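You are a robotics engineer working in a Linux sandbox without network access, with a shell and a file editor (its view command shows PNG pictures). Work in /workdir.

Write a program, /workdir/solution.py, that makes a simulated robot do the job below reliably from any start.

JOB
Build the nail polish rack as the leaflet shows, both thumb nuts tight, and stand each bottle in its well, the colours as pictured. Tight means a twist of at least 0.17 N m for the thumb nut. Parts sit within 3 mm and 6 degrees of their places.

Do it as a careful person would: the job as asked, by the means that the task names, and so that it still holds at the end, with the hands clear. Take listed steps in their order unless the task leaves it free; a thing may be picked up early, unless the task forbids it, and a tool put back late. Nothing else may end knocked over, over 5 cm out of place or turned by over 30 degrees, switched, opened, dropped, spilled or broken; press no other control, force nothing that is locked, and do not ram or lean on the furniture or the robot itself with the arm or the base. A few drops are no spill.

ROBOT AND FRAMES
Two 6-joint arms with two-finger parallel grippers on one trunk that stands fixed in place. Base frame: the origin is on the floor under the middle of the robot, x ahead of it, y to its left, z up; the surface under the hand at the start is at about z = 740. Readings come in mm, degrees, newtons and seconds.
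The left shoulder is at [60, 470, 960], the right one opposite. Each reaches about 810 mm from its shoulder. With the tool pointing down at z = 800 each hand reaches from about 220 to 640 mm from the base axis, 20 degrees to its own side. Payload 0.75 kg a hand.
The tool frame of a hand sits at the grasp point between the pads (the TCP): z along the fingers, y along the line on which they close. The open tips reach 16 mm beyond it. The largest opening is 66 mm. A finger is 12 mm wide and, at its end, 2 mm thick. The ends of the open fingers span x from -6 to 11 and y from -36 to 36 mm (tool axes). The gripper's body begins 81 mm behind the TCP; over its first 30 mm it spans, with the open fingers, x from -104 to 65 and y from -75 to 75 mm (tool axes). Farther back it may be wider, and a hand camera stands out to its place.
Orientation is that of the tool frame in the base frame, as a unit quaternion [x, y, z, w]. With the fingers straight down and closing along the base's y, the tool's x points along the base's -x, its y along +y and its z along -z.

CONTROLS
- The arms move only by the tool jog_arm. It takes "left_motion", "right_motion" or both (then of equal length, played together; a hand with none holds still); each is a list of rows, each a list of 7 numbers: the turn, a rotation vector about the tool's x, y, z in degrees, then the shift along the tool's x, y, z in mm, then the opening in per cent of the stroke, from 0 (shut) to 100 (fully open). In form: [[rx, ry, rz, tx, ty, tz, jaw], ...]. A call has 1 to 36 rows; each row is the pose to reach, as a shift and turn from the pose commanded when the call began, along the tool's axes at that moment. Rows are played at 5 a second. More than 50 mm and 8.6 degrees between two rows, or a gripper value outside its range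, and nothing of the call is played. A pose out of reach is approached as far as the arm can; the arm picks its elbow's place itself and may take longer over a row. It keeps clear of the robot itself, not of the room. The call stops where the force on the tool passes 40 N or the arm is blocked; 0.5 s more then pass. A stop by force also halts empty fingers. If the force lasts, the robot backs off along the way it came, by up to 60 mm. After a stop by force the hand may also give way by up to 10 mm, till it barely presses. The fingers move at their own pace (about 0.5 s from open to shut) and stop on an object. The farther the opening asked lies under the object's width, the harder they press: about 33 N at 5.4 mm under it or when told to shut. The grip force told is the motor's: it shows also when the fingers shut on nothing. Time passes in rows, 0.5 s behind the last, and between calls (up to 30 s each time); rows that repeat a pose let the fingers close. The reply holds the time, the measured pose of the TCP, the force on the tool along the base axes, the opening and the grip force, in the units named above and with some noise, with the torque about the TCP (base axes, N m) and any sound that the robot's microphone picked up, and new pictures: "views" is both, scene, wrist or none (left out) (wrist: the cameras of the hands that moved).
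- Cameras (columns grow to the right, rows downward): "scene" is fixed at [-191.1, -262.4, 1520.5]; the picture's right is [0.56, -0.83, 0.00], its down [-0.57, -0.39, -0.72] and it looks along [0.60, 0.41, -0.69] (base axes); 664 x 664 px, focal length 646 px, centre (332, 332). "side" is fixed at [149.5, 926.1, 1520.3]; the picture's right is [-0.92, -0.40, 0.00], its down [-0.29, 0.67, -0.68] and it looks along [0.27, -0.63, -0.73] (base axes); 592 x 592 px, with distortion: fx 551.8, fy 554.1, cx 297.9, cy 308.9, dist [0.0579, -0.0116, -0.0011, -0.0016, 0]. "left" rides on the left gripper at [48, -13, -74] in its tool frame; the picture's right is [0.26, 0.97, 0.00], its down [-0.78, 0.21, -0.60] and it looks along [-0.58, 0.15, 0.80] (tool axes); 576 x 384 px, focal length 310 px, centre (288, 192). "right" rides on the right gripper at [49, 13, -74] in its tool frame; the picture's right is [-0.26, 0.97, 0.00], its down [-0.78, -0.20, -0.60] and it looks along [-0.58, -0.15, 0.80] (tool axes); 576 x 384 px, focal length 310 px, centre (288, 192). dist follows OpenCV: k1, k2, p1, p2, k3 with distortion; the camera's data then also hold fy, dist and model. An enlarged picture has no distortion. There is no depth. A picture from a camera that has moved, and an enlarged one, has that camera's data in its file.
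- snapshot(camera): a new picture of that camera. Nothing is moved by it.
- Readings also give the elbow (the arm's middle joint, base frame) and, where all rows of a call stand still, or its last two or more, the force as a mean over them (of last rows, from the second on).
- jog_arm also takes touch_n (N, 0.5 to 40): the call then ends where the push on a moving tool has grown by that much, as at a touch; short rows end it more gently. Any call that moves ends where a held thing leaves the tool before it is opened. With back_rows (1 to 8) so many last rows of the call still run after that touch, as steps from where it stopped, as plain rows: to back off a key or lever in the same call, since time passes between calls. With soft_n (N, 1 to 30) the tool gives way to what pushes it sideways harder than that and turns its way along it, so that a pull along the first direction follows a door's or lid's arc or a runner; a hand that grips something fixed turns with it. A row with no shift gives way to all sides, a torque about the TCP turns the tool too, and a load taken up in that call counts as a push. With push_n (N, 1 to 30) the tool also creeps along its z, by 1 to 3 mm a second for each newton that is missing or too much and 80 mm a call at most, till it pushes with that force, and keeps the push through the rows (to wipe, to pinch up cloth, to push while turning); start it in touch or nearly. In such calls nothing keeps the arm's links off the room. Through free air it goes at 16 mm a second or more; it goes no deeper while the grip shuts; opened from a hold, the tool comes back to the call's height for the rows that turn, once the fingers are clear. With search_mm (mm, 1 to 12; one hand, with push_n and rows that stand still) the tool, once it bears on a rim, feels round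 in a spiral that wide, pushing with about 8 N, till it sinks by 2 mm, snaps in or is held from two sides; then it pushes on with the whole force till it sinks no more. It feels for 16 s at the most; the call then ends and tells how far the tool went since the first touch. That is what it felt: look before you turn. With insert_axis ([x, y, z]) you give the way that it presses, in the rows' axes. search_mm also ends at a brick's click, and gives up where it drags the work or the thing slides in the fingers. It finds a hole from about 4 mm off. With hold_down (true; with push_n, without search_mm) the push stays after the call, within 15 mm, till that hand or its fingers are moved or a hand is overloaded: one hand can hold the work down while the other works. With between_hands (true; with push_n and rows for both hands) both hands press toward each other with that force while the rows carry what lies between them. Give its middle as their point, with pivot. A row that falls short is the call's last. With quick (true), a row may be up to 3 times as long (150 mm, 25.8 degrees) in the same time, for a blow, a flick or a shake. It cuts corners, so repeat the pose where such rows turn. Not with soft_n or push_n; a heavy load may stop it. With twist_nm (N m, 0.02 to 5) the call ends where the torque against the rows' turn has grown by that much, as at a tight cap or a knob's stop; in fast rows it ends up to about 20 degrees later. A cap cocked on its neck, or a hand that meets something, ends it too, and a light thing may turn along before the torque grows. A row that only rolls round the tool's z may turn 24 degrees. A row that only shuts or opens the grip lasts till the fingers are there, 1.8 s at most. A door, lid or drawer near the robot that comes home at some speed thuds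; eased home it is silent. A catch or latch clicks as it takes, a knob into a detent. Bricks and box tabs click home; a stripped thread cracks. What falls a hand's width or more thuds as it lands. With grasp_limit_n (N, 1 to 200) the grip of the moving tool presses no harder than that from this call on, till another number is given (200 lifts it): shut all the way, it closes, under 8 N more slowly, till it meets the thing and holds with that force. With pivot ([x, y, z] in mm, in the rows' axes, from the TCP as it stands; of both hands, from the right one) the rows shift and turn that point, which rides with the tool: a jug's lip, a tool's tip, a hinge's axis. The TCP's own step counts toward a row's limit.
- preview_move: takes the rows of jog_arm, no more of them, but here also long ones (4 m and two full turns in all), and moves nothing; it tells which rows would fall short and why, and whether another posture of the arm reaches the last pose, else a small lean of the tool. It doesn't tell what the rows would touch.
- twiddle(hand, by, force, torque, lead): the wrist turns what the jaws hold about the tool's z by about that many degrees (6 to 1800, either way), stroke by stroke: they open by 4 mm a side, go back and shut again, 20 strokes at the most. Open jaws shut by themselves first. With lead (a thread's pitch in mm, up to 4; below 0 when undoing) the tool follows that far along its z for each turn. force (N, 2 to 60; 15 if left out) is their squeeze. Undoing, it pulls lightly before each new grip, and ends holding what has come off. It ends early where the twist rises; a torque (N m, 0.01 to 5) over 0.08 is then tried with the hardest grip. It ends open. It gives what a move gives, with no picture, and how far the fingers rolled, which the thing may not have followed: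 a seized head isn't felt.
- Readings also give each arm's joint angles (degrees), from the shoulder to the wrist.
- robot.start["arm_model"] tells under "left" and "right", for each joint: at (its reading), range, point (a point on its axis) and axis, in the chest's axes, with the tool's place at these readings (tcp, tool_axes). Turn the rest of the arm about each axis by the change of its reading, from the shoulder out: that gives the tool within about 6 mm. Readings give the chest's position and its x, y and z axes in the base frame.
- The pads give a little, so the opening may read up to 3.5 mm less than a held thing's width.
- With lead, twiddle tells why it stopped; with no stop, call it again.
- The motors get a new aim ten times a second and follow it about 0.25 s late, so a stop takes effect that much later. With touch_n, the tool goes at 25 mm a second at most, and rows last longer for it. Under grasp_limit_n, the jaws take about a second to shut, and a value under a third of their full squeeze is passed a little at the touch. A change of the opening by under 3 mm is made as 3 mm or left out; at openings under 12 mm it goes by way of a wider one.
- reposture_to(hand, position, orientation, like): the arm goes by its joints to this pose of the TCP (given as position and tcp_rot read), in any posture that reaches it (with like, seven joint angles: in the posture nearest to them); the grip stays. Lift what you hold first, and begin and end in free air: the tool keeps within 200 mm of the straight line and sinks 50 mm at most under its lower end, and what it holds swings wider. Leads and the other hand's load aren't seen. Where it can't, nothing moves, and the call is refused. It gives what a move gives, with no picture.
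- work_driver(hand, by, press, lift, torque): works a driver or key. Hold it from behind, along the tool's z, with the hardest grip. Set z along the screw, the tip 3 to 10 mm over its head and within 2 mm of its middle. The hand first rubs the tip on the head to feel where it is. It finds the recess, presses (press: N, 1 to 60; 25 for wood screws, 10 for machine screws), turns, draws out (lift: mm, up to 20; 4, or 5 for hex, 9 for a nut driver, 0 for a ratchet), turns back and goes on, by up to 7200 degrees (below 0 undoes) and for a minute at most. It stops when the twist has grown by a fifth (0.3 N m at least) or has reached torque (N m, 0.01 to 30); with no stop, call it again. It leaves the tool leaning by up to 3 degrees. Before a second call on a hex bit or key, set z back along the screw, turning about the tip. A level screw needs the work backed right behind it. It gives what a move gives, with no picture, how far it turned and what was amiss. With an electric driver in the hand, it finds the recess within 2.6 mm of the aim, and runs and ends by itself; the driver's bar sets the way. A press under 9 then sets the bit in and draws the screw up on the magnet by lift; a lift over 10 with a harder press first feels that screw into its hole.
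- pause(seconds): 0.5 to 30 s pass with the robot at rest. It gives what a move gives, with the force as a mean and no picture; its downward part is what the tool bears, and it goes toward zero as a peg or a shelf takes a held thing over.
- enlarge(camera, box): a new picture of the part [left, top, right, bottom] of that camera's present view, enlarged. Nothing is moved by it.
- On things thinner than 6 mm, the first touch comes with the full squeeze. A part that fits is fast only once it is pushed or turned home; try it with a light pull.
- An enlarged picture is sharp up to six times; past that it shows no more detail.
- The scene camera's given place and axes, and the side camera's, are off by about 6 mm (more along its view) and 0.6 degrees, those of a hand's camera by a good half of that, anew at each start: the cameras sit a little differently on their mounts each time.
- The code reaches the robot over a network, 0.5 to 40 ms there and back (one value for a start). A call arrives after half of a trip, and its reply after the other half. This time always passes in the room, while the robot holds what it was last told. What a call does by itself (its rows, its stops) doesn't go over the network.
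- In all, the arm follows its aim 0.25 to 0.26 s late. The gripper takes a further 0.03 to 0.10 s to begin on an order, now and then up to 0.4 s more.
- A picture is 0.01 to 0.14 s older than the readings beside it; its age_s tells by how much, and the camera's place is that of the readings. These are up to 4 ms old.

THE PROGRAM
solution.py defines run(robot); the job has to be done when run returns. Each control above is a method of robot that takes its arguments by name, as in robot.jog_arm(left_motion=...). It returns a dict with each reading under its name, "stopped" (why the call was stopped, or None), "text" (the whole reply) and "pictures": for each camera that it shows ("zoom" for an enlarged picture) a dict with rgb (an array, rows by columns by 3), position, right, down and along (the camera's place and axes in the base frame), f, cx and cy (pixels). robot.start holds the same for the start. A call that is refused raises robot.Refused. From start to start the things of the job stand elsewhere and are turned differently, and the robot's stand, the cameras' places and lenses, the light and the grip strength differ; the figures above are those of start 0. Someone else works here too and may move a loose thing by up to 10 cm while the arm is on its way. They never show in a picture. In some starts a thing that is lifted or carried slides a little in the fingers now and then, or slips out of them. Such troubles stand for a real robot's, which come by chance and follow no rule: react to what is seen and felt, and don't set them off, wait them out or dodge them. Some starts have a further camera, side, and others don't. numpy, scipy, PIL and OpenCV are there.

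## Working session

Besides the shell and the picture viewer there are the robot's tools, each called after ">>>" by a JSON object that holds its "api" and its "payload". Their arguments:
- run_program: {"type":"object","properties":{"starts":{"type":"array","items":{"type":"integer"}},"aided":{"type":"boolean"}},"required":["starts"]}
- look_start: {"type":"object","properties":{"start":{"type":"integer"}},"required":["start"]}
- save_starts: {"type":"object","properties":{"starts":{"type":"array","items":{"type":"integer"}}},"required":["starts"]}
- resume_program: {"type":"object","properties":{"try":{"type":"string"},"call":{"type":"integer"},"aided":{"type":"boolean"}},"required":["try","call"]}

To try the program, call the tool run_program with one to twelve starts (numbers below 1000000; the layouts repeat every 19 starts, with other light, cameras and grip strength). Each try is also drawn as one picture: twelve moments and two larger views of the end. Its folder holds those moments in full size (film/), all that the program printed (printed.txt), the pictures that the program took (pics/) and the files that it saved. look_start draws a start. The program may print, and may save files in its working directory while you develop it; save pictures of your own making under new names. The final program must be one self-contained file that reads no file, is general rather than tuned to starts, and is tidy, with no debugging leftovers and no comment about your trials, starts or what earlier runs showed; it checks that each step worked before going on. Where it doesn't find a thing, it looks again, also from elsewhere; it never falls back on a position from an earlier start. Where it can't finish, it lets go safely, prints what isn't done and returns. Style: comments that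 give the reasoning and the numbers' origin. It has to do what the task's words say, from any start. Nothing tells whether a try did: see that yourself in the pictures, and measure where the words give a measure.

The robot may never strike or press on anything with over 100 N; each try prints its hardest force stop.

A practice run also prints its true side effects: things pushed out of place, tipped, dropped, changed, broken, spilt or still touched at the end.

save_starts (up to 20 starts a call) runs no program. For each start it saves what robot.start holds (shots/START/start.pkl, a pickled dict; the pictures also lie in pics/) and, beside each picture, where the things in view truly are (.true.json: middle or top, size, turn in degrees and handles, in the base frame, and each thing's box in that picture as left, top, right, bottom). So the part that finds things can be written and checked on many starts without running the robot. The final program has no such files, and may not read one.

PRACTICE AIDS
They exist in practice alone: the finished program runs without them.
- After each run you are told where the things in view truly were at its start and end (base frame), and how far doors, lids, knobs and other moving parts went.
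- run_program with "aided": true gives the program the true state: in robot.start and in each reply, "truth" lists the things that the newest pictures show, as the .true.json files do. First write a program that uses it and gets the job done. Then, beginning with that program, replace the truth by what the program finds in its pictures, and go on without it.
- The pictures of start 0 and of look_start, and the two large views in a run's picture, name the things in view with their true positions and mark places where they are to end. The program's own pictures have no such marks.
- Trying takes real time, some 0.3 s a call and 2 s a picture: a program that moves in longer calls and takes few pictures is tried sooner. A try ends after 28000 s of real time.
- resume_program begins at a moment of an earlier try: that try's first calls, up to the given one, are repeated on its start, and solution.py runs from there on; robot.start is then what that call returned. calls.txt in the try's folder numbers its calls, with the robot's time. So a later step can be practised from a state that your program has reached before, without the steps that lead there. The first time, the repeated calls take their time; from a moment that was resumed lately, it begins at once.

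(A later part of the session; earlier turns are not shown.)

```bash
cd /workdir; cat src/80_job.py src/90_run.py
```

```text
# ----------------------------------------------------------------- the job

# With the hand upright and above the studs an arm reaches 577 mm from its shoulder.
EASY_STRETCH, FULL_STRETCH = 545, 570
# The points of the base over which the hand has to stand upright: the studs and the holds on sides and tiers.
KEY_POINTS = np.array([(x, y, 0) for x in (-SLOT_X, 0, SLOT_X) for y in (SLOT_Y + PIN_Y, SLOT_Y + 18)])
SLIDING_ROOM = 20
# Where to aim, beside the measured place, at each new try to get a part in (mm).
PECKS = ((0, 0), (0, 0), (0, 0), (1.2, 0), (-1.2, 0), (0, 1.2), (0, -1.2))
# The stop on twist leaves the wrist's friction out, so even the last of these passes 0.17 N m.
TWISTS = (0.25, 0.24, 0.23, 0.22, 0.21, 0.2, 0.19)


def way_through(*poses):
    """Poses along straight legs through the given ones, some 25 mm apart at the base's ends."""
    way = [poses[0]]
    for A, B in itertools.pairwise(poses):
        v = gap(B, A)
        way += [nudge(A, v * k) for k in np.linspace(0, 1, round((size(v[:3]) + 2 * abs(v[5])) / 25) + 1)[1:]]
    return way


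def effort(T, spare=0):
    """What the stretching costs, in handlings of a part, if the rack is built at T."""
    far = np.array([stretch(hand, put(T, KEY_POINTS)) for hand in HANDS])
    # The kit lies by the left arm. If need be, the right one is passed the parts for its end.
    for most, passing in ((far[0].max(), 0), (far.min(0).max(), 10)):
        if most < FULL_STRETCH - spare:
            return max(0, most - EASY_STRETCH) / 12 + passing
    return math.inf


def finished(T, last):
    """The solids of a rack at T that is built as far as the parts of the shape `last`."""
    end = max(k for k, step in enumerate(STEPS) if step.shape is last) + 1
    return moved(T, BASE.solids) + [s for step in STEPS[:end] for s in moved(T @ step.seat, step.shape.solids)]


class Job(Handling):
    # ---- step 1: the base, where the left hand can work all over it

    def way_for_base(self):
        """The way to a place for the base that costs least in stretching, sliding and clearing up."""
        B, best = self.base.T, (math.inf, None)
        corners = np.array([(x, y, 0) for x in (-115, 115) for y in (-82.5, 82.5)])
        things = [self.holder, self.leaflet] + [part for part in self.loose if part.shape is not SIDE]
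        outlines = [put(thing.T, outline_balls(thing.shape)[:, :3]) for thing in things]
        outlines = [points[points[:, 2] < TABLE + 6] + 10 * Z for points in outlines]
        points, firsts = np.vstack(outlines), np.cumsum([0] + [len(points) for points in outlines[:-1]])

        def gaps(way):
            return np.minimum.reduceat(clearance(points, [s for T in way for s in moved(T, BASE.solids)]), firsts)

        def overhang(T):
            return clearance(put(T, corners), self.table).max()

        # The farther the rack is from the right arm, the more bottles have to be passed over.
        wanted, options = np.minimum(gaps([B]) - 3, SLIDING_ROOM), [(effort(B) + stretch('right', B[:3, 3]) / 80, B)]
        for x, y, angle in itertools.product(range(260, 520, 10), range(-40, 330, 10), (0, 12, -12, 25, -25)):
            T = frame((x, y, TABLE), yaw=yaw_of(B) + angle)
            if overhang(T) < max(0, overhang(B)):
                options.append((effort(T, 8) + 1 + apart(T, B) / 200 + abs(angle) / 12 + stretch('right', T[:3, 3]) / 80, T))
        for cost, T in sorted(options, key=lambda option: option[0]):
            if cost >= best[0]:
                break
            corner = frame((T[0, 3], B[1, 3], TABLE), T[:3, :3])
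            for way, detour in ((way_through(B, T), 0), (way_through(B, corner, T), 0.3)):
                hit = gaps(way) < wanted
                if not hit[:2].any() and cost + detour + hit.sum() < best[0]:
                    best = cost + detour + hit.sum(), way
        if best[1] is None:
            raise Trouble('there is no place for the base within reach')
        return best[1]

    def clear_for(self, way):
        """Moves the parts that lie in the base's way, or that the finished rack would shut in."""
        swept = [s for T in way for s in moved(T, BASE.solids)]
        for part in sorted(self.loose, key=lambda part: part.T[0, 3]):
            points = put(part.T, outline_balls(part.shape)[:, :3])
            in_way = clearance(points, swept).min() < min(SLIDING_ROOM, clearance(points, self.base.solids).min()) - 4
            rack = finished(way[-1], part.shape)
            solids = rack + self.holder.solids + self.leaflet.solids
            if in_way or all(self.best_hold(arm, part, part.T, None, solids)[1] is None for arm in self.arms):
                if not self.shift(part, swept + rack) and in_way:
                    raise Trouble(f'the {part.name} lies in the way of the base')

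    def best_pinch(self, way):
        """The arm, the hold on one of the base's end walls and the part of the way that it can slide it."""
        solids, best = self.solids(self.base), (math.inf,)
        pinches = [hold for x in (-108.2, 108.2) for y in (0, 20, -15, 45)
                   for hold in holds((x, y, BASE_TOP), (90, -90), SLIGHT + STEEP[:1], 13.5, 25)]
        for arm, hold in itertools.product(self.arms, pinches):
            strains = []
            for T in way:
                strains.append(self.strain(arm, T @ hold.tool, raised(T @ hold.tool, 45), hold.opening, solids))
                if strains[-1] == math.inf:
                    strains.pop()
                    break
            if len(strains) > 1:
                # Pulled by its leading end the base follows; pushed, it tends to swing out.
                lead = put(way[0] @ hold.tool, PAD)[:2] - way[0][:2, 3]
                cost = (100 * (len(way) - len(strains)) + max(strains) + abs(hold.tilt) / 2
                        - 20 * unit(lead) @ unit(way[-1][:2, 3] - way[0][:2, 3]))
                if cost < best[0]:
                    best = cost, arm, hold, way[:len(strains)]
        if len(best) == 1:
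            raise Trouble('the base cannot be taken hold of')
        return best[1:]

    def slide_base(self, way):
        """Slides the base by the wall beside a slot. It is too heavy to lift by one end, and it lags
        and turns in the fingers, so the camera steers it."""
        arm, hold, way = self.best_pinch(way)
        arm.jaw = hold.opening
        self.go(arm, raised(self.base.T @ hold.tool, 45))
        self.see_rack_or_fail(arm.shot())
        tool = self.base.T @ hold.tool @ frame(-2.5 * X)  # the blades lie beside the wrist's axis
        arm.glide(raised(tool, 16), 12)
        arm.settle(raised(tool, 16), PAD, 1.0, 1.5)
        arm.glide(tool, 6)
        arm.set_jaw(0)
        if abs(arm.opening - hold.width) > 2.5:
            raise Trouble('the fingers have missed the wall of the base')
        self.touched, wall = True, inv(arm.pose) @ self.base.T
        for arm_ in self.arms:
            arm_.practised = False
        pad = put(inv(wall), PAD)
        for ahead in way[2:-1:2] + way[-1:] * 2:
            lag = np.clip(wrap(yaw_of(arm.pose @ wall) - yaw_of(self.base.T)), -10, 10)
            ahead = ahead @ frame(pad, yaw=lag) @ frame(-pad)
            lead = 3 * unit(put(ahead, pad) - put(arm.pose, PAD)) * (1, 1, 0)
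            arm.glide(nudge(ahead @ inv(wall), np.r_[lead, 0, 0, 0]), 6, hold=3, free=False)
            guess = upright(arm.pose @ wall @ frame(pad, yaw=-lag) @ frame(-pad), TABLE)
            shot = arm.shot()
            starts = [guess @ frame(pad, yaw=angle) @ frame(-pad) for angle in (0, 4, -4, 9, -9)]
            found = max((fit(shot, BASE, T, (4, 4, 0.5, 0.3, 0.3, 4), self.solids(self.base), 5) for T in starts),
                        key=lambda found: found.count)
            self.move_rack(upright(found.T, TABLE) if found.good(0.6, 20) else guess)
            print('slide', gap(way[-1], self.base.T)[[0, 1, 5]], (put(self.base.T, pad) - put(arm.pose, PAD)), lag, found.share, found.count, arm.opening, arm.reading('contact_force'))
            if size(put(way[-1], pad) - put(self.base.T, pad)) < 6 and abs(gap(way[-1], self.base.T)[5]) < 3 or not found.good(0.6, 20):
                break
        arm.relax()
        arm.set_jaw(hold.opening)
        arm.glide(raised(arm.pose, 45), 10, hold=0, free=False)
        shot = self.look(arm, self.base.T[:3, 3], 960)
        self.base.lost = not (shot and self.see_rack(shot, 20, LOOSE))

    def place_base(self):
        for _ in range(5):
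            self.find_lost()
            way = [self.base.T] if effort(self.base.T) < 10 else self.way_for_base()
            self.clear_for(way)
            if len(way) == 1:
                return
            self.slide_base(way)
        raise Trouble('the base does not come within reach')

    # ---- steps 2 to 8: one part after the other

    def see_rack_or_fail(self, shot):
        if shot is None or not (self.see_rack(shot) or self.see_rack(shot, 20, LOOSE)):
            self.base.lost = True
            raise Trouble('the rack is not where it was')

    def fetch(self, step):
        """Returns the arm that holds the part for a step, in a way that lets it put the part in."""
        for tries in range(5):
            self.find_lost()
            target, most = self.base.T @ step.seat, MOST_TILT[step.shape]
            for arm in self.arms:
                if arm.load:
                    tool = inv(arm.grip)
                    if (arm.load.name == step.name and -tool[2, 2] > math.cos(math.radians(most + 8))
                            and self.best_drop(arm, arm.load, tool, arm.width, target, self.solids())[0] < math.inf):
                        return arm
                    self.put_aside(arm)
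            parts = [part for part in self.loose if part.name == step.name]
            options = [(*self.best_hold(arm, part, part.T, target, self.solids(part), most), arm, part)
                       for part in parts for arm in self.arms]
            cost, hold, arm, part = min(options, key=lambda option: option[0])
            # Passing a bottle on is worth it where that saves 25 degrees of tilt, or as much other strain.
            awkward = cost > 50 and tries == 0 and step.shape is BOTTLE
            if (hold is None or awkward) and self.bring_nearer(parts, target, cost - 25):
                continue
            if hold is None:
                self.make_room(parts)
                continue
            if not arm.practised:
                self.study_rack(arm)
            self.pick(arm, part, hold)
            return arm
        raise Trouble(f'the {step.name} cannot be got into a hand')

    def bring_nearer(self, parts, target, limit):
        """Stands one of the parts where an arm can take it to the target."""
        return any(self.shift(part, onward=(taker, target), limit=limit)
                   for taker in sorted(self.arms, key=lambda arm: stretch(arm.hand, target[:3, 3]))
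                   for part in sorted(parts, key=lambda part: stretch(taker.hand, part.T[:3, 3])))

    def make_room(self, parts):
        """Takes away a neighbour that keeps the hands from one of the parts."""
        for part in parts:
            for other in sorted(self.loose, key=lambda other: apart(other.T, part.T))[1:4]:
                solids, room = self.solids(part, other), [post(*part.T[:2, 3], 130, TABLE, TABLE + 12)]
                if any(self.best_hold(arm, part, part.T, None, solids)[1] for arm in self.arms) and self.shift(other, room):
                    return
        raise Trouble(f'the {parts[0].name} is out of reach')

    def height_in_hand(self, arm, seat):
        """How far the load's highest end is above its seat."""
        ends = {TIER: [(-SLOT_X, 0, 0), (SLOT_X, 0, 0)], SIDE: [(0, -44, 0), (0, 44, 0)]}.get(arm.load.shape, [(0, 0, 0)])
        return put(inv(self.base.T @ seat) @ arm.pose @ arm.grip, ends)[:, 2].max()

    def enter_straight(self, arm, S, rise):
        """Hovers over the place, trims the aim there, and lowers the load over the pins or into the hole."""
        foot, is_tier = arm.grip[:3, 3], arm.load.shape is TIER
        touching = raised(S @ inv(arm.grip), rise)
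        arm.glide(raised(touching, 4), 6)
        arm.settle(touching, foot, 0.45, 0.2 if is_tier else 4, hover=4)
        arm.land(foot, S[2, 3] + rise - 6.5, rock=1.2 * is_tier)

    def enter_by_corner(self, arm, S, rise):
        """A side fits its slot with 0.5 mm to spare. Tipped, its lowest corner finds the slot from
        2 mm off; it is then drawn into the slot's corner and righted there."""
        sx, sy = np.sign(put(inv(S), SHOULDER[arm.hand])[:2])
        corner = np.array([6 * sx, 48 * sy, 0])

        def tool(inside_x, inside_y, height, along, across):
            place = (sx * (6.4 - inside_x), sy * (48.4 - inside_y), rise + height)
            return S @ frame(place, turn(0, -sy * along) @ turn(1, sx * across)) @ frame(-corner) @ inv(arm.grip)

        arm.glide(tool(2.2, 3, 5, 4, 6), 8)
        arm.settle(tool(2.2, 3, 5, 4, 6), put(arm.grip, corner), 0.8, 0.5)
        for pose in ((2.2, 3, -5, 4, 6), (-1.2, -1.2, -6, 4, 6), (-0.3, -1.2, -7, 4, 0), (0, -0.8, -9, 0, 0)):
            arm.glide(tool(*pose), 3, hold=1, free=False)

    def insert(self, arm, step):
        """Gets the load into its seat, or a nut onto its stud, and leaves the fingers shut on it."""
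        part = arm.load
        # How far above its seat the part first touches the rack.
        rise = {SIDE: BASE_TOP - SLOT_FLOOR, BOTTLE: WELL_DEPTH, NUT: STUD_TOP - STEP_HIGH - TIER_TOP,
                TIER: PIN_TOP - STEP_LOW if step.seat is LOWER_TIER else STUD_TOP - STEP_HIGH}[part.shape]
        seat = inv(self.base.T) @ self.best_drop(arm, part, inv(arm.grip), arm.width, self.base.T @ step.seat,
                                                 self.solids())[1]
        # The lower tier passes the sides' upper steps with 2 mm to spare, so it comes from the front.
        aside = frame((0, -8 * (step.seat is LOWER_TIER), rise + 25))
        for peck in PECKS:
            self.go(arm, self.base.T @ aside @ seat @ inv(arm.grip))
            shot = arm.shot()
            self.measure_grip(shot)
            if not self.see_rack(shot):  # the load may hide most of it
                self.see_rack_or_fail(self.look(arm, self.base.T[:3, 3], 1040))
                self.go(arm, self.base.T @ aside @ seat @ inv(arm.grip))
            S = self.base.T @ frame((*peck, 0)) @ seat
            self.touched = True
            (self.enter_by_corner if part.shape is SIDE else self.enter_straight)(arm, S, rise)
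            self.measure_grip(arm.shot())
            print('entered', part.name, gap(arm.pose @ arm.grip, self.base.T @ seat), round(self.height_in_hand(arm, seat) - rise, 1), arm.reading('contact_force'))
            if self.height_in_hand(arm, seat) < rise - 2:
                if part.shape is NUT:
                    return seat
                arm.glide(raised(S @ inv(arm.grip), -6), 4, free=False)
                print('home', round(self.height_in_hand(arm, seat), 1), arm.reading('contact_force'))
                if self.height_in_hand(arm, seat) < 3:
                    return seat
            arm.glide(raised(arm.pose, rise + 10 - put(inv(S) @ arm.pose, arm.grip[:3, 3])[2]), 4, free=False)
        self.put_aside(arm)
        raise Trouble(f'the {part.name} does not go in')

    def tighten(self, arm, nut):
        """Spins a nut down in strokes, then turns it slowly till the twist is reached."""
        def stroke(angle, step, twist):
            arm.set_jaw(34)
            arm.roll(-150 - arm.rolled, 23)
            arm.sync()
            # The fingertips, 16 mm beyond the TCP, stay 4 mm over the tier.
            arm.settle(frame(nut.T[:3, 3] + 20 * Z, down(yaw_of(arm.pose) + 180)), PAD, 0.8, 5)
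            arm.set_jaw(0)
            if abs(arm.opening - 23.7) > 2:
                raise Trouble('the fingers have missed the nut')
            stopped = arm.roll(angle, step, twist_nm=twist) or ''
            print('stroke', twist, round(arm.rolled), arm.reading('ft_torque'), stopped[:40])
            # Fingers that jump over the nut's flutes are told as a thing that has left the tool.
            if stopped and 'torque' not in stopped and 'left the tool' not in stopped:
                raise Trouble(f'the {arm.hand} arm was stopped: {stopped}')
            return stopped

        twists = list(TWISTS)
        for _ in range(16):  # 6 mm of thread with a pitch of 1 mm take 7 or 8 strokes
            if stroke(300, 18, 0.08):
                if 'torque' in stroke(70, 2, twists[0]):
                    break
                twists = twists[1:] or twists
        else:
            raise Trouble('the nut does not get tight')
        arm.relax()
        arm.set_jaw(38)
        arm.glide(self.lifted(arm, arm.pose, nut.T[2, 3] + 55), 10, hold=3, free=False)

    def go_to_nut(self, nut):
        """Brings an open hand round a nut that is on its stud already, and returns the arm."""
        arm = min(self.arms, key=lambda arm: stretch(arm.hand, nut.T[:3, 3]))
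        tool = frame(nut.T[:3, 3] + 20 * Z, down(azimuth(arm.hand, nut.T[:3, 3])))
        arm.jaw = 48
        self.go(arm, raised(tool, 35))
        self.see_rack_or_fail(arm.shot())
        arm.glide(frame(nut.T[:3, 3] + 20 * Z, tool[:3, :3]), 6)
        return arm

    # ---- checking

    def seen_seated(self, shots, part):
        """Whether a picture shows a built part within the 3 mm and 6 degrees that the task allows."""
        others = self.in_the_way(part)
        for view in best_views(shots, part.shape, part.T, others):
            found = fit(view, part.shape, part.T, (1.5, 1.5, 3, 2, 2, 2), others, 5)
            print('misfit', part.name, round(found.share, 2), found.count, gap(found.T, part.T))
            if found.good(0.6, 15) and size(gap(found.T, part.T)[:3]) < 3 and lean_of(found.T) < 6:
                return True
        return False

    def check(self, part, shots):
        """Looks at a built part from more sides till it is seen in its seat. If it isn't there it counts
        as loose again, except for a nut that is still on its stud."""
        for swing in (0, 50, -50, None):
            if self.seen_seated(shots, part):
                return
            if swing is not None:
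                shots += self.look_at_rack(put(part.T, part.shape.height / 2 * Z), swing)
        fits = [confirm(shots, part.shape, raised(part.T, dz), self.in_the_way(part), ASKEW) for dz in (0, 6, 12)]
        found = max(fits, key=lambda found: found.share)
        if not found.good(0.6, 25):
            part.seat, part.lost = None, True
        elif part.shape is not NUT:
            part.seat, part.T = None, found.T
        raise Trouble(f'the {part.name} is not in its place')

    def look_at_rack(self, point, swing):
        """A list with one picture of a point of the rack, or none if no free hand can take it."""
        for arm in sorted(self.arms, key=lambda arm: stretch(arm.hand, point)):
            shot = None if arm.load else self.look(arm, point, max(point[2] + 95, 950), swing, (20, 10, 30, 0, 40))
            if shot:
                self.see_rack_or_fail(shot)
                return [shot]
        return []

    # ---- the whole job

    def part_in(self, step):
        return next((part for part in self.built if size((part.seat - step.seat)[:3, 3]) < 1), None)

    def do(self, step):
        """Does one step, or takes it up where an earlier try has left it."""
        self.find_lost()
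        part = self.part_in(step)
        if part is None:
            arm = self.fetch(step)
            part, seat = arm.load, self.insert(arm, step)
            part.seat, part.T = seat, self.base.T @ seat
            if part.shape is NUT:
                arm.load = arm.grip = None
                arm.roll(150 - arm.rolled, 14)  # starts the thread before the fingers first let go
                self.tighten(arm, part)
            else:
                self.let_go(arm)
            shots = [arm.shot()]
            self.see_rack(shots[0])
        elif part.shape is NUT:
            with contextlib.suppress(Trouble):
                self.check(part, [])
            if part.lost:
                raise Trouble('the nut has come off its stud')
            self.tighten(self.go_to_nut(part), part)
            shots = []
        else:
            shots = []
        self.check(part, shots)

    def inspect(self):
        """Checks that later steps have left every bottle in its well, and puts back any that isn't."""
        self.find_lost()
        shots = [shot for swing in (40, -40) for shot in self.look_at_rack(put(self.base.T, 90 * Z), swing)]
        for step in STEPS:
            if self.part_in(step) is None:
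                self.do(step)
            elif step.shape is BOTTLE:
                self.check(self.part_in(step), shots)

    def attempt(self, action, *arguments):
        for _ in range(6):
            try:
                return action(*arguments)
            except Trouble as trouble:
                print(f'{self.last["time"]:.0f} s: {trouble}')
                with contextlib.suppress(Trouble):
                    self.get_clear()
        raise Trouble('too many tries')

    def build(self):
        done = 0
        try:
            self.attempt(self.survey)
            self.attempt(self.place_base)
            for step in STEPS:
                self.attempt(self.do, step)
                done += 1
            self.attempt(self.inspect)
            print('The rack is built, both nuts are tight and all bottles are in their wells.')
        except Trouble:
            missing = [step.name for k, step in enumerate(STEPS) if k >= done or self.part_in(step) is None]
            print('Not done:', ', '.join(missing) or 'the last check')
        finally:
            self.finish()

    def finish(self):
        """Stands down whatever is still held, and takes both hands away."""
        for arm in self.arms:
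            for _ in range(3):
                with contextlib.suppress(Trouble):
                    self.get_clear()
                    if arm.load:
                        self.put_aside(arm)
                    self.park(arm)
                    break


def run(robot):
    Job(robot).build()
```

```bash
cd /workdir; for f in dev/rec.py dev/state.py dev/full.py dev/e2.py dev/lib.py dev/l.sh dev/sub.py dev/plan.py dev/det.py; do echo "### $f"; cat $f; done
```

```text
### dev/rec.py

# ---- dev harness
import pickle,time,traceback
class Rec:
    def __init__(s,robot): s.r=robot;s.start=robot.start;s.Refused=robot.Refused;s.log=[];s.add('start',{},robot.start)
    def add(s,n,a,r):
        d={k:v for k,v in r.items() if k!='pictures'};d['pics']={c:{k:v for k,v in p.items() if k!='rgb'} for c,p in r.get('pictures',{}).items()};s.log.append((n,a,d,None))
    def __getattr__(s,n):
        def f(**a):
            r=getattr(s.r,n)(**a);s.add(n,a,r);return r
        return f
def run(robot):
    np.set_printoptions(suppress=True,linewidth=200,precision=1)
    r=Rec(robot);t=time.time()
    with open('log.txt','w',buffering=1) as f,contextlib.redirect_stdout(f):
        try: main(r)
        except Exception: print(traceback.format_exc()[-1200:])
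    pickle.dump(r.log,open('log.pkl','wb'));L=open('log.txt').read().splitlines()
    print(*[l[:120] for l in L if ' s: ' in l][:8],L[-1][:150],sep='\n');print('real',round(time.time()-t))
### dev/state.py

SHAPES=[BASE,SIDE,TIER,NUT,BOTTLE,HOLDER,LEAFLET]
import io
def save_state(w,name):
    n=len(w.robot.log)-1+getattr(w,'call0',0)
    class P(pickle.Pickler):
        def persistent_id(s,o):
            if o is w: return('job',)
            if isinstance(o,Shape): return('shape',SHAPES.index(o))
            if isinstance(o,Thing): return('thing',w.things.index(o))
            if isinstance(o,Arm): return('arm',w.arms.index(o))
    f=open(name+'.pkl','wb');pickle.dump(n,f)
    P(f).dump(({k:v for k,v in w.__dict__.items() if k not in('robot','last')},[a.__dict__ for a in w.arms],[t.__dict__ for t in w.things]));f.close()
    return n
def load_state(cls,robot,f,live=True):
    if live: robot.start=robot.pause(seconds=.5)
    robot.start['pictures']={h:dict(position=(0,0,0),right=X,down=Y,along=Z) for h in HANDS}
    w=cls(robot);arms,things=w.arms,w.things
    class U(pickle.Unpickler):
        def persistent_load(s,p): return w if p[0]=='job' else {'shape':SHAPES,'thing':things,'arm':arms}[p[0]][p[1]]
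    f=open('/workdir/runs/'+f+'.pkl','rb');n=pickle.load(f);d,a,t=U(f).load();w.__dict__.update(d);w.call0=n
    for o,x in zip(arms+things,a+t): o.__dict__.update(x)
    return w
### dev/full.py

class Dev(Job):
    def say(s,*a): print(f"[{len(s.robot.log)-1+getattr(s,'call0',0)}c {s.last['time']:.0f}s]",*a)
    def attempt(s,action,*a):
        k=next((i for i,st in enumerate(STEPS) if a and st is a[0]),action.__name__)
        save_state(s,f's_{k}');s.say('====',k,a[0].name if a else '')
        r=Job.attempt(s,action,*a)
        if k=='survey': s.say('lost',[t.name for t in s.things if t.lost],*[a.offsets for a in s.arms])
        return r
    def call(s,name,**a):
        r=Job.call(s,name,**a)
        if name=='snapshot':
            s.npic=getattr(s,'npic',0)+1
            if s.sightings and a['camera'] in HANDS:
                arm=s.arms[HANDS.index(a['camera'])]
                pickle.dump(dict(call=len(s.robot.log)-1+getattr(s,'call0',0),hand=arm.hand,tool=arm.pose,mount=arm.mount,opening=arm.opening,load=s.things.index(arm.load) if arm.load else None,grip=arm.grip,
                  things=[(t.name,SHAPES.index(t.shape),t.T,t.lost,t.seat) for t in s.things],truth=r.get('truth'),by=[f.name for f in traceback.extract_stack()[-5:-2]]),open('shots.pkl','ab'))
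        if r.get('sounds') or 'thud' in r.get('text',''): s.say('SOUND',r['text'][-200:])
        return r
    def pick(s,arm,part,hold): s.say('pick',arm.hand,part.name,hold.tilt,part.T[:2,3]);Job.pick(s,arm,part,hold)
    def put_down(s,arm,place): s.say('put_down',arm.hand,place[:2,3]);Job.put_down(s,arm,place)
    def slide_base(s,way): s.say('slide_base',s.base.T[:2,3],round(yaw_of(s.base.T)),'->',way[-1][:2,3],round(yaw_of(way[-1])));Job.slide_base(s,way);s.say('slid',s.base.T[:2,3],round(yaw_of(s.base.T)),s.base.lost)
    def measure_grip(s,shot):
        g=shot.arm.grip;f=Job.measure_grip(s,shot);print('   grip',round(f.share,2),f.count,gap(f.T,g));return f
    def find_lost(s):
        l=[t.name for t in s.things if t.lost]
        if l: s.say('find_lost',l)
        Job.find_lost(s)
def main(robot):
    w=Dev(robot);w.build();w.say('END')
### dev/e2.py

def truth_of(w,part,near):
    t=w.robot.snapshot(camera='scene').get('truth',[])+w.robot.snapshot(camera='left').get('truth',[])+w.robot.snapshot(camera='right').get('truth',[])
    t=[x for x in t if part.name.split()[-1 if part.shape is not BOTTLE else 0] in x['name']]
    x=min(t,key=lambda x:size(np.array(x['centre'][:2])-near),default=None);return x and (x['centre'],x['yaw'],x['tilt'])
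def drop(w,part,tilt=0):
    w.find_lost()
    c,hold,arm=min([(*w.best_hold(a,part,part.T,None,w.solids(part)),a) for a in w.arms],key=lambda o:o[0])
    p=part.T[:2,3].copy();w.pick(arm,part,hold);T=raised(arm.pose,75);arm.glide(T,25,hold=0)
    if tilt: arm.glide(T@frame(R=turn(1,tilt)),25)
    part.T=arm.pose@arm.grip;part.lost=True;arm.load=arm.grip=None;arm.set_jaw(66);w.call('pause',seconds=2);arm.glide(w.lifted(arm,arm.pose,960),25)
    w.say('DROPPED',part.name,p,truth_of(w,part,p))
def right_it(w,part):
    for _ in range(4):
        w.find_lost();w.say('found',part.T[:3,3],round(lean_of(part.T)))
        if part.shape is NUT:
            arm=min(w.arms,key=lambda a:stretch(a.hand,part.T[:3,3]));w.measure(w.look(arm,part.T[:3,3],830),part)
        if lean_of(part.T)<5: break
        if not w.shift(part): raise Trouble('no hold')
    w.say('RIGHTED',part.name,part.T[:2,3],truth_of(w,part,part.T[:2,3]))
def main(robot):
    w=Dev(robot);w.attempt(w.survey);w.find_lost()
    def near(shape): return sorted([p for p in w.parts if p.shape is shape],key=lambda p:min(abs(stretch(h,p.T[:3,3])-430) for h in HANDS))
    for k,(part,tilt) in enumerate([(near(BOTTLE)[0],0),(near(NUT)[0],0),(near(NUT)[0],-50),(near(BOTTLE)[1],0),(near(TIER)[0],0),(near(SIDE)[0],0)]):
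        try:
            save_state(w,f'd_{k}');drop(w,part,tilt);save_state(w,f'r_{k}')
            for n in range(3):
                try: right_it(w,part);break
                except Trouble as e:
                    w.say('TROUBLE',e);w.get_clear()
                    for a in w.arms:
                        if a.load: w.put_aside(a)
                    if 'not to be seen' in str(e): raise
        except Trouble as e:
            w.say('GAVE UP',e)
            for p in [p for p in w.parts if p.lost]: p.found(frame((2000,0,740)))
    w.say('END')
### dev/lib.py
import glob,pickle,json,sys,os
from PIL import Image
for f in sorted(glob.glob('/workdir/src/*.py')): exec(compile(open(f).read(),f,'exec'))
np.set_printoptions(suppress=True,linewidth=220,precision=2)
def rd(run): return pickle.load(open(f'/workdir/runs/{run}/log.pkl','rb'))
def readT(d,h): return frame(d[h+'_position'],Rotation.from_quat(d[h+'_tcp_rot']).as_matrix())
def camT(c):
    u,_,vt=np.linalg.svd(np.array([c['right'],c['down'],c['along']]).T);return frame(c['position'],u@vt)
def pic(f):
    j=json.load(open(f[:-4]+'.json'));j['rgb']=np.array(Image.open(f).convert('RGB'));return j
def draw(shot,items,z=1.5,gamma=.75,mask=True):
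    im=((shot.rgb/255.)**gamma*255).astype(np.uint8)
    if mask: im[...,2][shot.free==0]=110
    im=cv2.resize(im,None,fx=z,fy=z,interpolation=cv2.INTER_CUBIC)
    for it in items:
        E=shot.visible(*it)
        if len(E)==0: continue
        uv,n,o,s=shot.find_edges(E,2)
        for p,ok in zip(uv,(abs(o)<1)&(s>3.5)):
            cv2.circle(im,tuple(int(a) for a in np.round(((p+.5)*z-.5)*8)),7,(0,255,0) if ok else (255,0,0),-1,cv2.LINE_AA,3)
    return im
def mont(ims,cols=2,out='/tmp/m.png'):
    w=max(i.shape[1] for i in ims);h=max(i.shape[0] for i in ims);W=np.zeros((h*((len(ims)+cols-1)//cols),w*cols,3),np.uint8)
    for k,i in enumerate(ims): W[k//cols*h:k//cols*h+i.shape[0],k%cols*w:k%cols*w+i.shape[1]]=i
    Image.fromarray(W).save(out)
def shots_of(run,state,cam='left'):
    n,arms,th,rest=pickle.load(open('/workdir/runs/'+state,'rb'));A=arms[HANDS.index(cam)]
    log=rd(run);files=sorted(glob.glob(f'/workdir/runs/{run}/pics/*_{cam}.png'));out=[]
    ent=[];last=None
    for nme,a,d,_ in log:
        if cam+'_position' in d: last=d
        if nme=='snapshot' and a['camera']==cam: ent.append(last)
    for f,d in zip(files[-len(ent):],ent):
        arm=Arm.__new__(Arm);arm.hand=cam;arm.offsets=A['offsets'];arm.mount=A['mount'];arm.job=type('J',(),{'last':d})
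        s=arm.shot(pic(f));s.file=f;out.append(s)
    return out,th
def survey(run,cal=True):
    D=pickle.load(open(f'/workdir/runs/{run}/survey.pkl','rb'));out=[]
    for d in D['data']:
        off,m,g=D['arms'][d['hand']];tool=tool_at(d['hand'],d['joints']+off*cal)
        s=Shot(d['pic'],tool@(m if cal else g));s.tool=tool;s.tag=d['tag'];s.hand=d['hand'];s.truth=d['truth']
        for h in finger_hulls(d['opening']): s.cover(put(tool,h),2)
        out.append(s)
    return out,D
SHAPES=[BASE,SIDE,TIER,NUT,BOTTLE,HOLDER,LEAFLET]
def shots(run):
    run=glob.glob(f'/workdir/runs/{run}*')[0];f=open(run+'/shots.pkl','rb');out={}
    while 1:
        try: d=pickle.load(f)
        except EOFError: break
        out[d['call']]=d
    log=pickle.load(open(run+'/log.pkl','rb'));files=sorted(glob.glob(run+'/pics/*.png'),key=lambda f:int(os.path.basename(f).split('_')[0]))
    for h in HANDS:
        fs=[x for x in files if x.endswith(h+'.png')];ds=[d for d in out.values() if d['hand']==h]
        for d,x in zip(ds[::-1],fs[::-1]): d['file']=x
    return out
def world(d):
    "a Job as it was at this picture, and the shot"
    st=pickle.load(open('/workdir/shots/0/start.pkl','rb'));j=Job(type('R',(),{'start':st}))
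    for t,(n,s,T,lost,seat) in zip(j.things,d['things']): t.T,t.lost,t.seat=T,lost,seat
    arm=j.arms[HANDS.index(d['hand'])];arm.__class__=type('A',(Arm,),{'pose':d['tool'],'opening':d['opening'],'joints':joints_for(arm.hand,d['tool'])})
    arm.mount=d['mount'];arm.grip=d['grip'];arm.load=None if d['load'] is None else j.things[d['load']]
    return j,arm,arm.shot(pic(d['file']))
import re
def state(run,name,call=None):
    import traceback
    exec(open('/workdir/dev/state.py').read(),globals())
    run=os.path.basename(glob.glob(f'/workdir/runs/{run}*')[0]);st=pickle.load(open('/workdir/shots/0/start.pkl','rb'))
    j=load_state(Job,type('R',(),{'start':st}),f'{run}/{name}',False);j.log=rd(run);j.at=lambda c:setattr(j,'last',next(e[2] for e in j.log[c::-1] if 'left_position' in e[2]));j.at(j.call0 if call is None else call);return j
def scatter(p,xl,yl,title='',W=290,H=190,gy=.5):
    im=np.full((H,W,3),255,np.uint8);P=lambda x,y:(int((x-xl[0])/(xl[1]-xl[0])*W),int(H-(y-yl[0])/(yl[1]-yl[0])*H))
    for y in np.arange(math.ceil(yl[0]/gy)*gy,yl[1],gy): cv2.line(im,P(xl[0],y),P(xl[1],y),(120,)*3 if abs(y)<1e-6 else (225,)*3)
    for x,y,c in p: cv2.circle(im,P(x,y),2,[(0,0,255),(255,0,0),(0,160,0),(0,0,0)][int(c)],-1)
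    cv2.putText(im,f'{title} x{xl} y{yl}',(2,11),0,.36,(0,0,0));im[-1]=0;im[:,-1]=0;return im
### dev/l.sh
#!/bin/bash
# l.sh run [from-pattern [to-pattern]]
sed -n "/${2:-.}/,/${3:-^XXX}/p" /workdir/runs/$1*/log.txt | sed 's/array//g; s/np.float64//g; s/  */ /g; s/\[ /[/g' | grep -v 'stroke 0.08 1[45]. .*False' | cut -c1-${W:-130}
### dev/sub.py
def sub(p,*pairs):
    p='/workdir/src/'+p;s=open(p).read()
    for a,b in pairs:
        assert s.count(a)==1,(p,a,s.count(a));s=s.replace(a,b)
    open(p,'w').write(s)
def cut(p,a,b,new):
    p='/workdir/src/'+p;s=open(p).read();assert s.count(a)==1,(a,s.count(a));i=s.index(a);j=s.index(b,i+1) if b else len(s)
    open(p,'w').write(s[:i]+new+s[j:])
### dev/plan.py
# kinematic dry run of the planners on the true layouts
exec(open('/workdir/dev/lib.py').read());sys.path.insert(0,'/workdir/dev');from lay import truth
import time
EDGE={4:222,12:222};LEAF={3:(735,128,-3),4:(707,122,-10),7:(718,-40,1.5),8:(756,124,4),12:(623,58,1.5),14:(741,60,-10)}
class Dry(Job):
    def __init__(s,L,rng=None):
        st=pickle.load(open('/workdir/shots/0/start.pkl','rb'));Job.__init__(s,type('R',(),{'start':st}));s.log=[];tr=truth(L)
        for t in tr:
            n={'rack base':'base','stepped rack side':'side','rack tier':'tier'}.get(t['name'],t['name'].replace('nail polish','bottle'))
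            next(x for x in s.things if x.name==n and x.lost).found(frame((*t['centre'][:2],t['foot_top_z'][0]),yaw=t['yaw']))
        sd=s.parts[:2];s.holder.found(frame((*((sd[0].T+sd[1].T)/2)[:2,3],740),sd[0].T[:3,:3]))
        pts=np.vstack([put(t.T,outline_balls(t.shape)[:,:3]) for t in s.things if not t.lost])
        s.table=moved(frame((EDGE.get(L,min(262,pts[:,0].min()-5)),50,740)),[block(0,900,-650,720,-1e3,1e3)])
        x,y,a=LEAF.get(L,(pts[abs(pts[:,1]-50)<230,0].max()+35,50,0));s.leaflet.found(frame((x,y,740),yaw=a))
        for a in s.arms: a.practised=True
        s.B0=s.base.T
    def pick(s,arm,part,hold): arm.load,arm.grip,arm.width=part,inv(hold.tool),hold.width;s.log.append(f'{arm.hand[0].upper()}{part.name[:3]}{hold.tilt or ""}')
    def put_down(s,arm,place): arm.load.T=s.best_drop(arm,arm.load,inv(arm.grip),arm.width,place,s.solids())[1];arm.load=arm.grip=None;s.log[-1]+=f'>({place[0,3]:.0f},{place[1,3]:.0f})'
    def slide_base(s,goal):
        arm,hold,g=s.best_pinch(goal);g=g[-1];s.log.append(f'SLIDE{arm.hand[0]}{hold.tilt}({g[0,3]:.0f},{g[1,3]:.0f},{wrap(yaw_of(g)-yaw_of(s.base.T)):.0f};{apart(g,s.base.T):.0f})');s.move_rack(g)
    def do(s,step):
        arm=s.fetch(step);p=arm.load;p.seat=step.seat;p.T=s.base.T@p.seat;arm.load=arm.grip=None
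    def find_lost(s): pass
if __name__=='__main__':
  for L in map(int,sys.argv[1:]):
    t=time.time();j=Dry(L)
    try:
        j.place_base()
        for st in STEPS: j.do(st)
    except Trouble as e: j.log.append('FAIL '+str(e))
    print(L,f'{time.time()-t:.0f}s',round(stretch('left',put(j.base.T,KEY_POINTS)).max()),round(effort(j.base.T),1),len(j.log),*j.log,flush=True)
### dev/det.py
exec(open('/workdir/dev/lib.py').read());sys.path.insert(0,'/workdir/dev');from lay import truth
import time
for s in map(int,sys.argv[1:]):
    shots,D=survey(f'025_start{s}')
    st=pickle.load(open('/workdir/shots/0/start.pkl','rb'));j=Job(type('R',(),{'start':st}));tr=truth(s)
    t=time.time()
    b=[x for x in tr if 'base' in x['name']][0];j.base.found(frame((*b['centre'][:2],740),yaw=b['yaw']))
    j.table=find_table(shots,j.base.T);j.find_holder(shots);j.find_parts(shots,TIER);j.leaflet.found(find_leaflet(shots,j.base.T,j.solids()))
    for sh in (BOTTLE,NUT): j.find_parts(shots,sh)
    T,h,_=j.table[0]
    print(s,s%19,f'{time.time()-t:.0f}s table',put(T,(-450,0,0))[:2],round(yaw_of(T),1),'leaf',j.leaflet.T[:2,3],yaw_of(j.leaflet.T))
    o=[]
    for p in j.parts:
        n={'side':'stepped rack side','tier':'rack tier'}.get(p.name,p.name.replace('bottle','nail polish'))
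        o.append(p.name[:4]+' '+('LOST' if p.lost else f"{min(size(p.T[:2,3]-x['centre'][:2]) for x in tr if x['name']==n):.1f}"))
    print('   ',*o)
```

```bash
cd /workdir; for s in 58 69 70 62; do echo "== $s"; grep -v 'grip\|SOUND\|^$' runs/032_start$s/log.txt | cut -c1-170 | head -40; done; ls runs/032_start58 runs/032_start58/pics | head -80 | tr '\n' ' '
```

```text
== 58
[0c 0s] ==== survey 
[45c 78s] lost ['white bottle'] [ 1.7 -0.1  0.3 -2.6 -2.4  0.9] [ 0.2  0.3 -0.3 -2.9  2.  -4.4]
[45c 78s] find_lost ['white bottle']
Traceback (most recent call last):
  File "solution.py", line 1980, in run
    try: main(r)
         ~~~~^^^
  File "solution.py", line 2058, in main
    w=Dev(robot);w.attempt(w.survey);w.find_lost()
                                     ~~~~~~~~~~~^^
  File "solution.py", line 2034, in find_lost
    Job.find_lost(s)
    ~~~~~~~~~~~~~^^^
  File "solution.py", line 1290, in find_lost
    raise Trouble(f'not to be seen: {", ".join(lost)}')
<run_path>.Trouble: not to be seen: white bottle
== 69
[0c 0s] ==== survey 
[45c 76s] lost [] [-0.4 -0.3  0.4 -0.6  1.5  1.3] [-0.5 -0.3 -0.1  2.3  0.4  1.8]
[45c 76s] pick right blue bottle 0 [ 455.9 -307.5]
right joints allow a turn about the tool's z of: [170.0, -180.0]
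chest position: [-0.1, -0.0, 959.9]
chest axes: [[1.0, 0.0, 0.0], [0.0, 1.0, 0.0], [0.0, 0.0, 1.0]]
heard: thud
[58c 109s] DROPPED blue bottle [ 455.9 -307.5] ([456.0, -311.0, 779.0], 14.0, 0)
[58c 109s] find_lost ['blue bottle']
[60c 111s] found [ 456.2 -307.6  740. ] 0
[63c 111s] RIGHTED blue bottle [ 456.2 -307.6] ([456.0, -311.0, 779.0], 14.0, 0)
[63c 111s] pick left thumb nut 10 [519.7 100.6]
left joints allow a turn about the tool's z of: [160.0, -180.0]
chest position: [-0.1, -0.0, 959.9]
chest axes: [[1.0, 0.0, 0.0], [0.0, 1.0, 0.0], [0.0, 0.0, 1.0]]
heard: thud
[78c 136s] DROPPED thumb nut [519.7 100.6] ([496.0, 128.0, 746.0], 153.0, 180)
[78c 136s] find_lost ['thumb nut']
[80c 138s] found [565.2 251.6 740. ] 0
[85c 143s] RIGHTED thumb nut [565.2 250.9] ([568.0, 246.0, 746.0], 145.0, 0)
[85c 143s] pick left thumb nut 0 [565.2 250.9]
[99c 160s] DROPPED thumb nut [565.2 250.9] ([613.0, 206.0, 754.0], -38.0, 119)
[99c 160s] find_lost ['thumb nut']
[103c 166s] found [508.5 123.  740. ] 0
[105c 167s] TROUBLE the nut lies the other way up
[105c 167s] found [500.2 129.2 753. ] 180
[107c 168s] TROUBLE no hold
[107c 168s] found [499.9 128.8 753. ] 180
[109c 172s] TROUBLE no hold
[109c 172s] pick right pink bottle 0 [ 486.5 -399.5]
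right joints allow a turn about the tool's z of: [180.0, -160.0]
chest position: [-0.1, -0.0, 959.9]
chest axes: [[1.0, 0.0, 0.0], [0.0, 1.0, 0.0], [0.0, 0.0, 1.0]]
heard: thud
[123c 191s] DROPPED pink bottle [ 486.5 -399.5] ([486.0, -402.0, 779.0], -56.0, 0)
[123c 191s] find_lost ['pink bottle']
[126c 194s] found [ 486.2 -399.1  740. ] 0
[129c 194s] RIGHTED pink bottle [ 486.2 -399.1] ([486.0, -402.0, 779.0], -56.0, 0)
[129c 194s] pick left tier 0 [346.  508.5]
[132c 199s] GAVE UP the tier is not where it was
== 70
[0c 0s] ==== survey 
[45c 74s] lost ['holder', 'side', 'side'] [-0.2 -0.  -0.3  1.2 -1.1  2.6] [ 0.4 -0.   0.2 -2.1 -1.3  1.8]
[45c 74s] find_lost ['holder', 'side', 'side']
[66c 121s] pick right red bottle 0 [ 393.2 -192.6]
[80c 145s] DROPPED red bottle [ 393.2 -192.6] ([388.0, -192.0, 779.0], -120.0, 0)
[80c 145s] find_lost ['red bottle']
[82c 147s] found [ 391.9 -194.1  740. ] 0
[85c 147s] RIGHTED red bottle [ 391.9 -194.1] ([388.0, -192.0, 779.0], -120.0, 0)
[85c 147s] pick left thumb nut 0 [243.5 -48. ]
left joints allow a turn about the tool's z of: [150.0, -190.0]
chest position: [0.0, -0.1, 959.9]
chest axes: [[1.0, 0.0, 0.0], [0.0, 1.0, 0.0], [0.0, 0.0, 1.0]]
heard: thud
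[99c 171s] DROPPED thumb nut [243.5 -48. ] ([239.0, -47.0, 746.0], -34.0, 0)
[99c 171s] find_lost ['thumb nut']
[102c 180s] found [243.  -48.6 740. ] 0
[107c 185s] RIGHTED thumb nut [243.6 -48.7] ([239.0, -47.0, 746.0], -34.0, 0)
[107c 185s] pick left thumb nut 0 [243.6 -48.7]
[126c 217s] DROPPED thumb nut [243.6 -48.7] ([232.0, -117.0, 746.0], 9.0, 180)
[126c 217s] find_lost ['thumb nut']
[129c 226s] found [ 235.2 -117.4  740. ] 0
Traceback (most recent call last):
  File "solution.py", line 1980, in run
    try: main(r)
         ~~~~^^^
  File "solution.py", line 2064, in main
    try: right_it(w,part);break
         ~~~~~~~~^^^^^^^^
  File "solution.py", line 2053, in right_it
    arm=min(w.arms,key=lambda a:stretch(a.hand,part.T[:3,3]));w.measure(w.look(arm,part.T[:3,3],830),part)
                                                              ~~~~~~~~~^^^^^^^^^^^^^^^^^^^^^^^^^^^^^^^^^^^
  File "solution.py", line 1295, in measure
    found = fit(shot, part.shape, part.T, LOOSE, others, search)
  File "solution.py", line 483, in fit
    E = shot.visible(shape, T, others)
        ^^^^^^^^^^^^
AttributeError: 'NoneType' object has no attribute 'visible'
== 62
[0c 0s] ==== survey 
[45c 78s] lost [] [ 0.3  0.1 -0.1 -0.8  1.5 -1.2] [-0.4 -0.1  0.   0.6  2.7 -3.5]
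[45c 78s] pick right white bottle 0 [ 314.7 -100.4]
right joints allow a turn about the tool's z of: [170.0, -170.0]
chest position: [0.1, 0.1, 960.1]
chest axes: [[1.0, 0.0, 0.0], [0.0, 1.0, 0.0], [0.0, 0.0, 1.0]]
heard: thud
[59c 111s] DROPPED white bottle [ 314.7 -100.4] ([323.0, -99.0, 779.0], 134.0, 0)
[59c 111s] find_lost ['white bottle']
[61c 114s] found [316.8 -98.1 739.9] 0
[64c 114s] RIGHTED white bottle [316.8 -98.1] ([323.0, -99.0, 779.0], 134.0, 0)
[64c 114s] pick left thumb nut 0 [256.6 156.8]
left joints allow a turn about the tool's z of: [170.0, -170.0]
chest position: [0.1, 0.1, 960.1]
chest axes: [[1.0, 0.0, 0.0], [0.0, 1.0, 0.0], [0.0, 0.0, 1.0]]
heard: thud
[79c 138s] DROPPED thumb nut [256.6 156.8] ([259.0, 158.0, 746.0], 177.0, 0)
[79c 138s] find_lost ['thumb nut']
[81c 141s] found [254.7 157.2 740. ] 0
[86c 145s] RIGHTED thumb nut [254.7 156.6] ([259.0, 158.0, 746.0], 177.0, 0)
[86c 145s] pick left thumb nut 0 [254.7 156.6]
[94c 155s] GAVE UP the way is out of reach
[94c 155s] pick right orange bottle 0 [250.8 -53.5]
right joints allow a turn about the tool's z of: [160.0, -180.0]
chest position: [0.1, 0.1, 960.1]
chest axes: [[1.0, 0.0, 0.0], [0.0, 1.0, 0.0], [0.0, 0.0, 1.0]]
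heard: thud
[108c 178s] DROPPED orange bottle [250.8 -53.5] ([256.0, -54.0, 779.0], 62.0, 0)
[108c 178s] find_lost ['orange bottle']
[110c 180s] found [250.3 -52.9 740. ] 0
[113c 180s] RIGHTED orange bottle [250.3 -52.9] ([256.0, -54.0, 779.0], 62.0, 0)
[113c 180s] pick left tier 0 [414.1 528.3]
left joints allow a turn about the tool's z of: [190.0, -150.0]
chest position: [0.1, 0.1, 960.1]
chest axes: [[1.0, 0.0, 0.0], [0.0, 1.0, 0.0], [0.0, 0.0, 1.0]]
heard: thud
[128c 202s] DROPPED tier [414.1 528.3] ([411.0, 527.0, 749.0], 26.0, 0)
[128c 202s] find_lost ['tier']
[130c 205s] found [406.9 527.9 739.7] 0
[133c 205s] RIGHTED tier [406.9 527.9] ([411.0, 527.0, 749.0], 26.0, 0)
runs/032_start58: calls.txt film film.png log.pkl log.txt pics printed.txt s_survey.pkl shots.pkl solution.py  runs/032_start58/pics: 000_left.json 000_left.png 000_right.json 000_right.png 000_scene.json 000_scene.png 000_side.json 000_side.png 006_right.json 006_right.png 008_right.json 008_right.png 011_right.json 011_right.png 013_right.json 013_right.png 017_left.json 017_left.png 020_left.json 020_left.png 022_left.json 022_left.png 025_left.json 025_left.png 027_left.json 027_left.png 030_left.json 030_left.png 033_left.json 033_left.png 035_left.json 035_left.png 038_left.json 038_left.png 040_left.json 040_left.png 043_left.json 043_left.png 047_right.json 047_right.png 049_right.json 049_right.png 052_right.json 052_right.png 054_right.json 054_right.png 057_right.json 057_right.png 060_right.json 060_right.png 062_right.json 062_right.png 065_right.json 065_right.png 067_right.json 067_right.png 071_left.json 071_left.png 073_left.json 073_left.png 075_left.json 075_left.png 078_left.json 078_left.png 080_left.json 080_left.png 082_left.json 
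```

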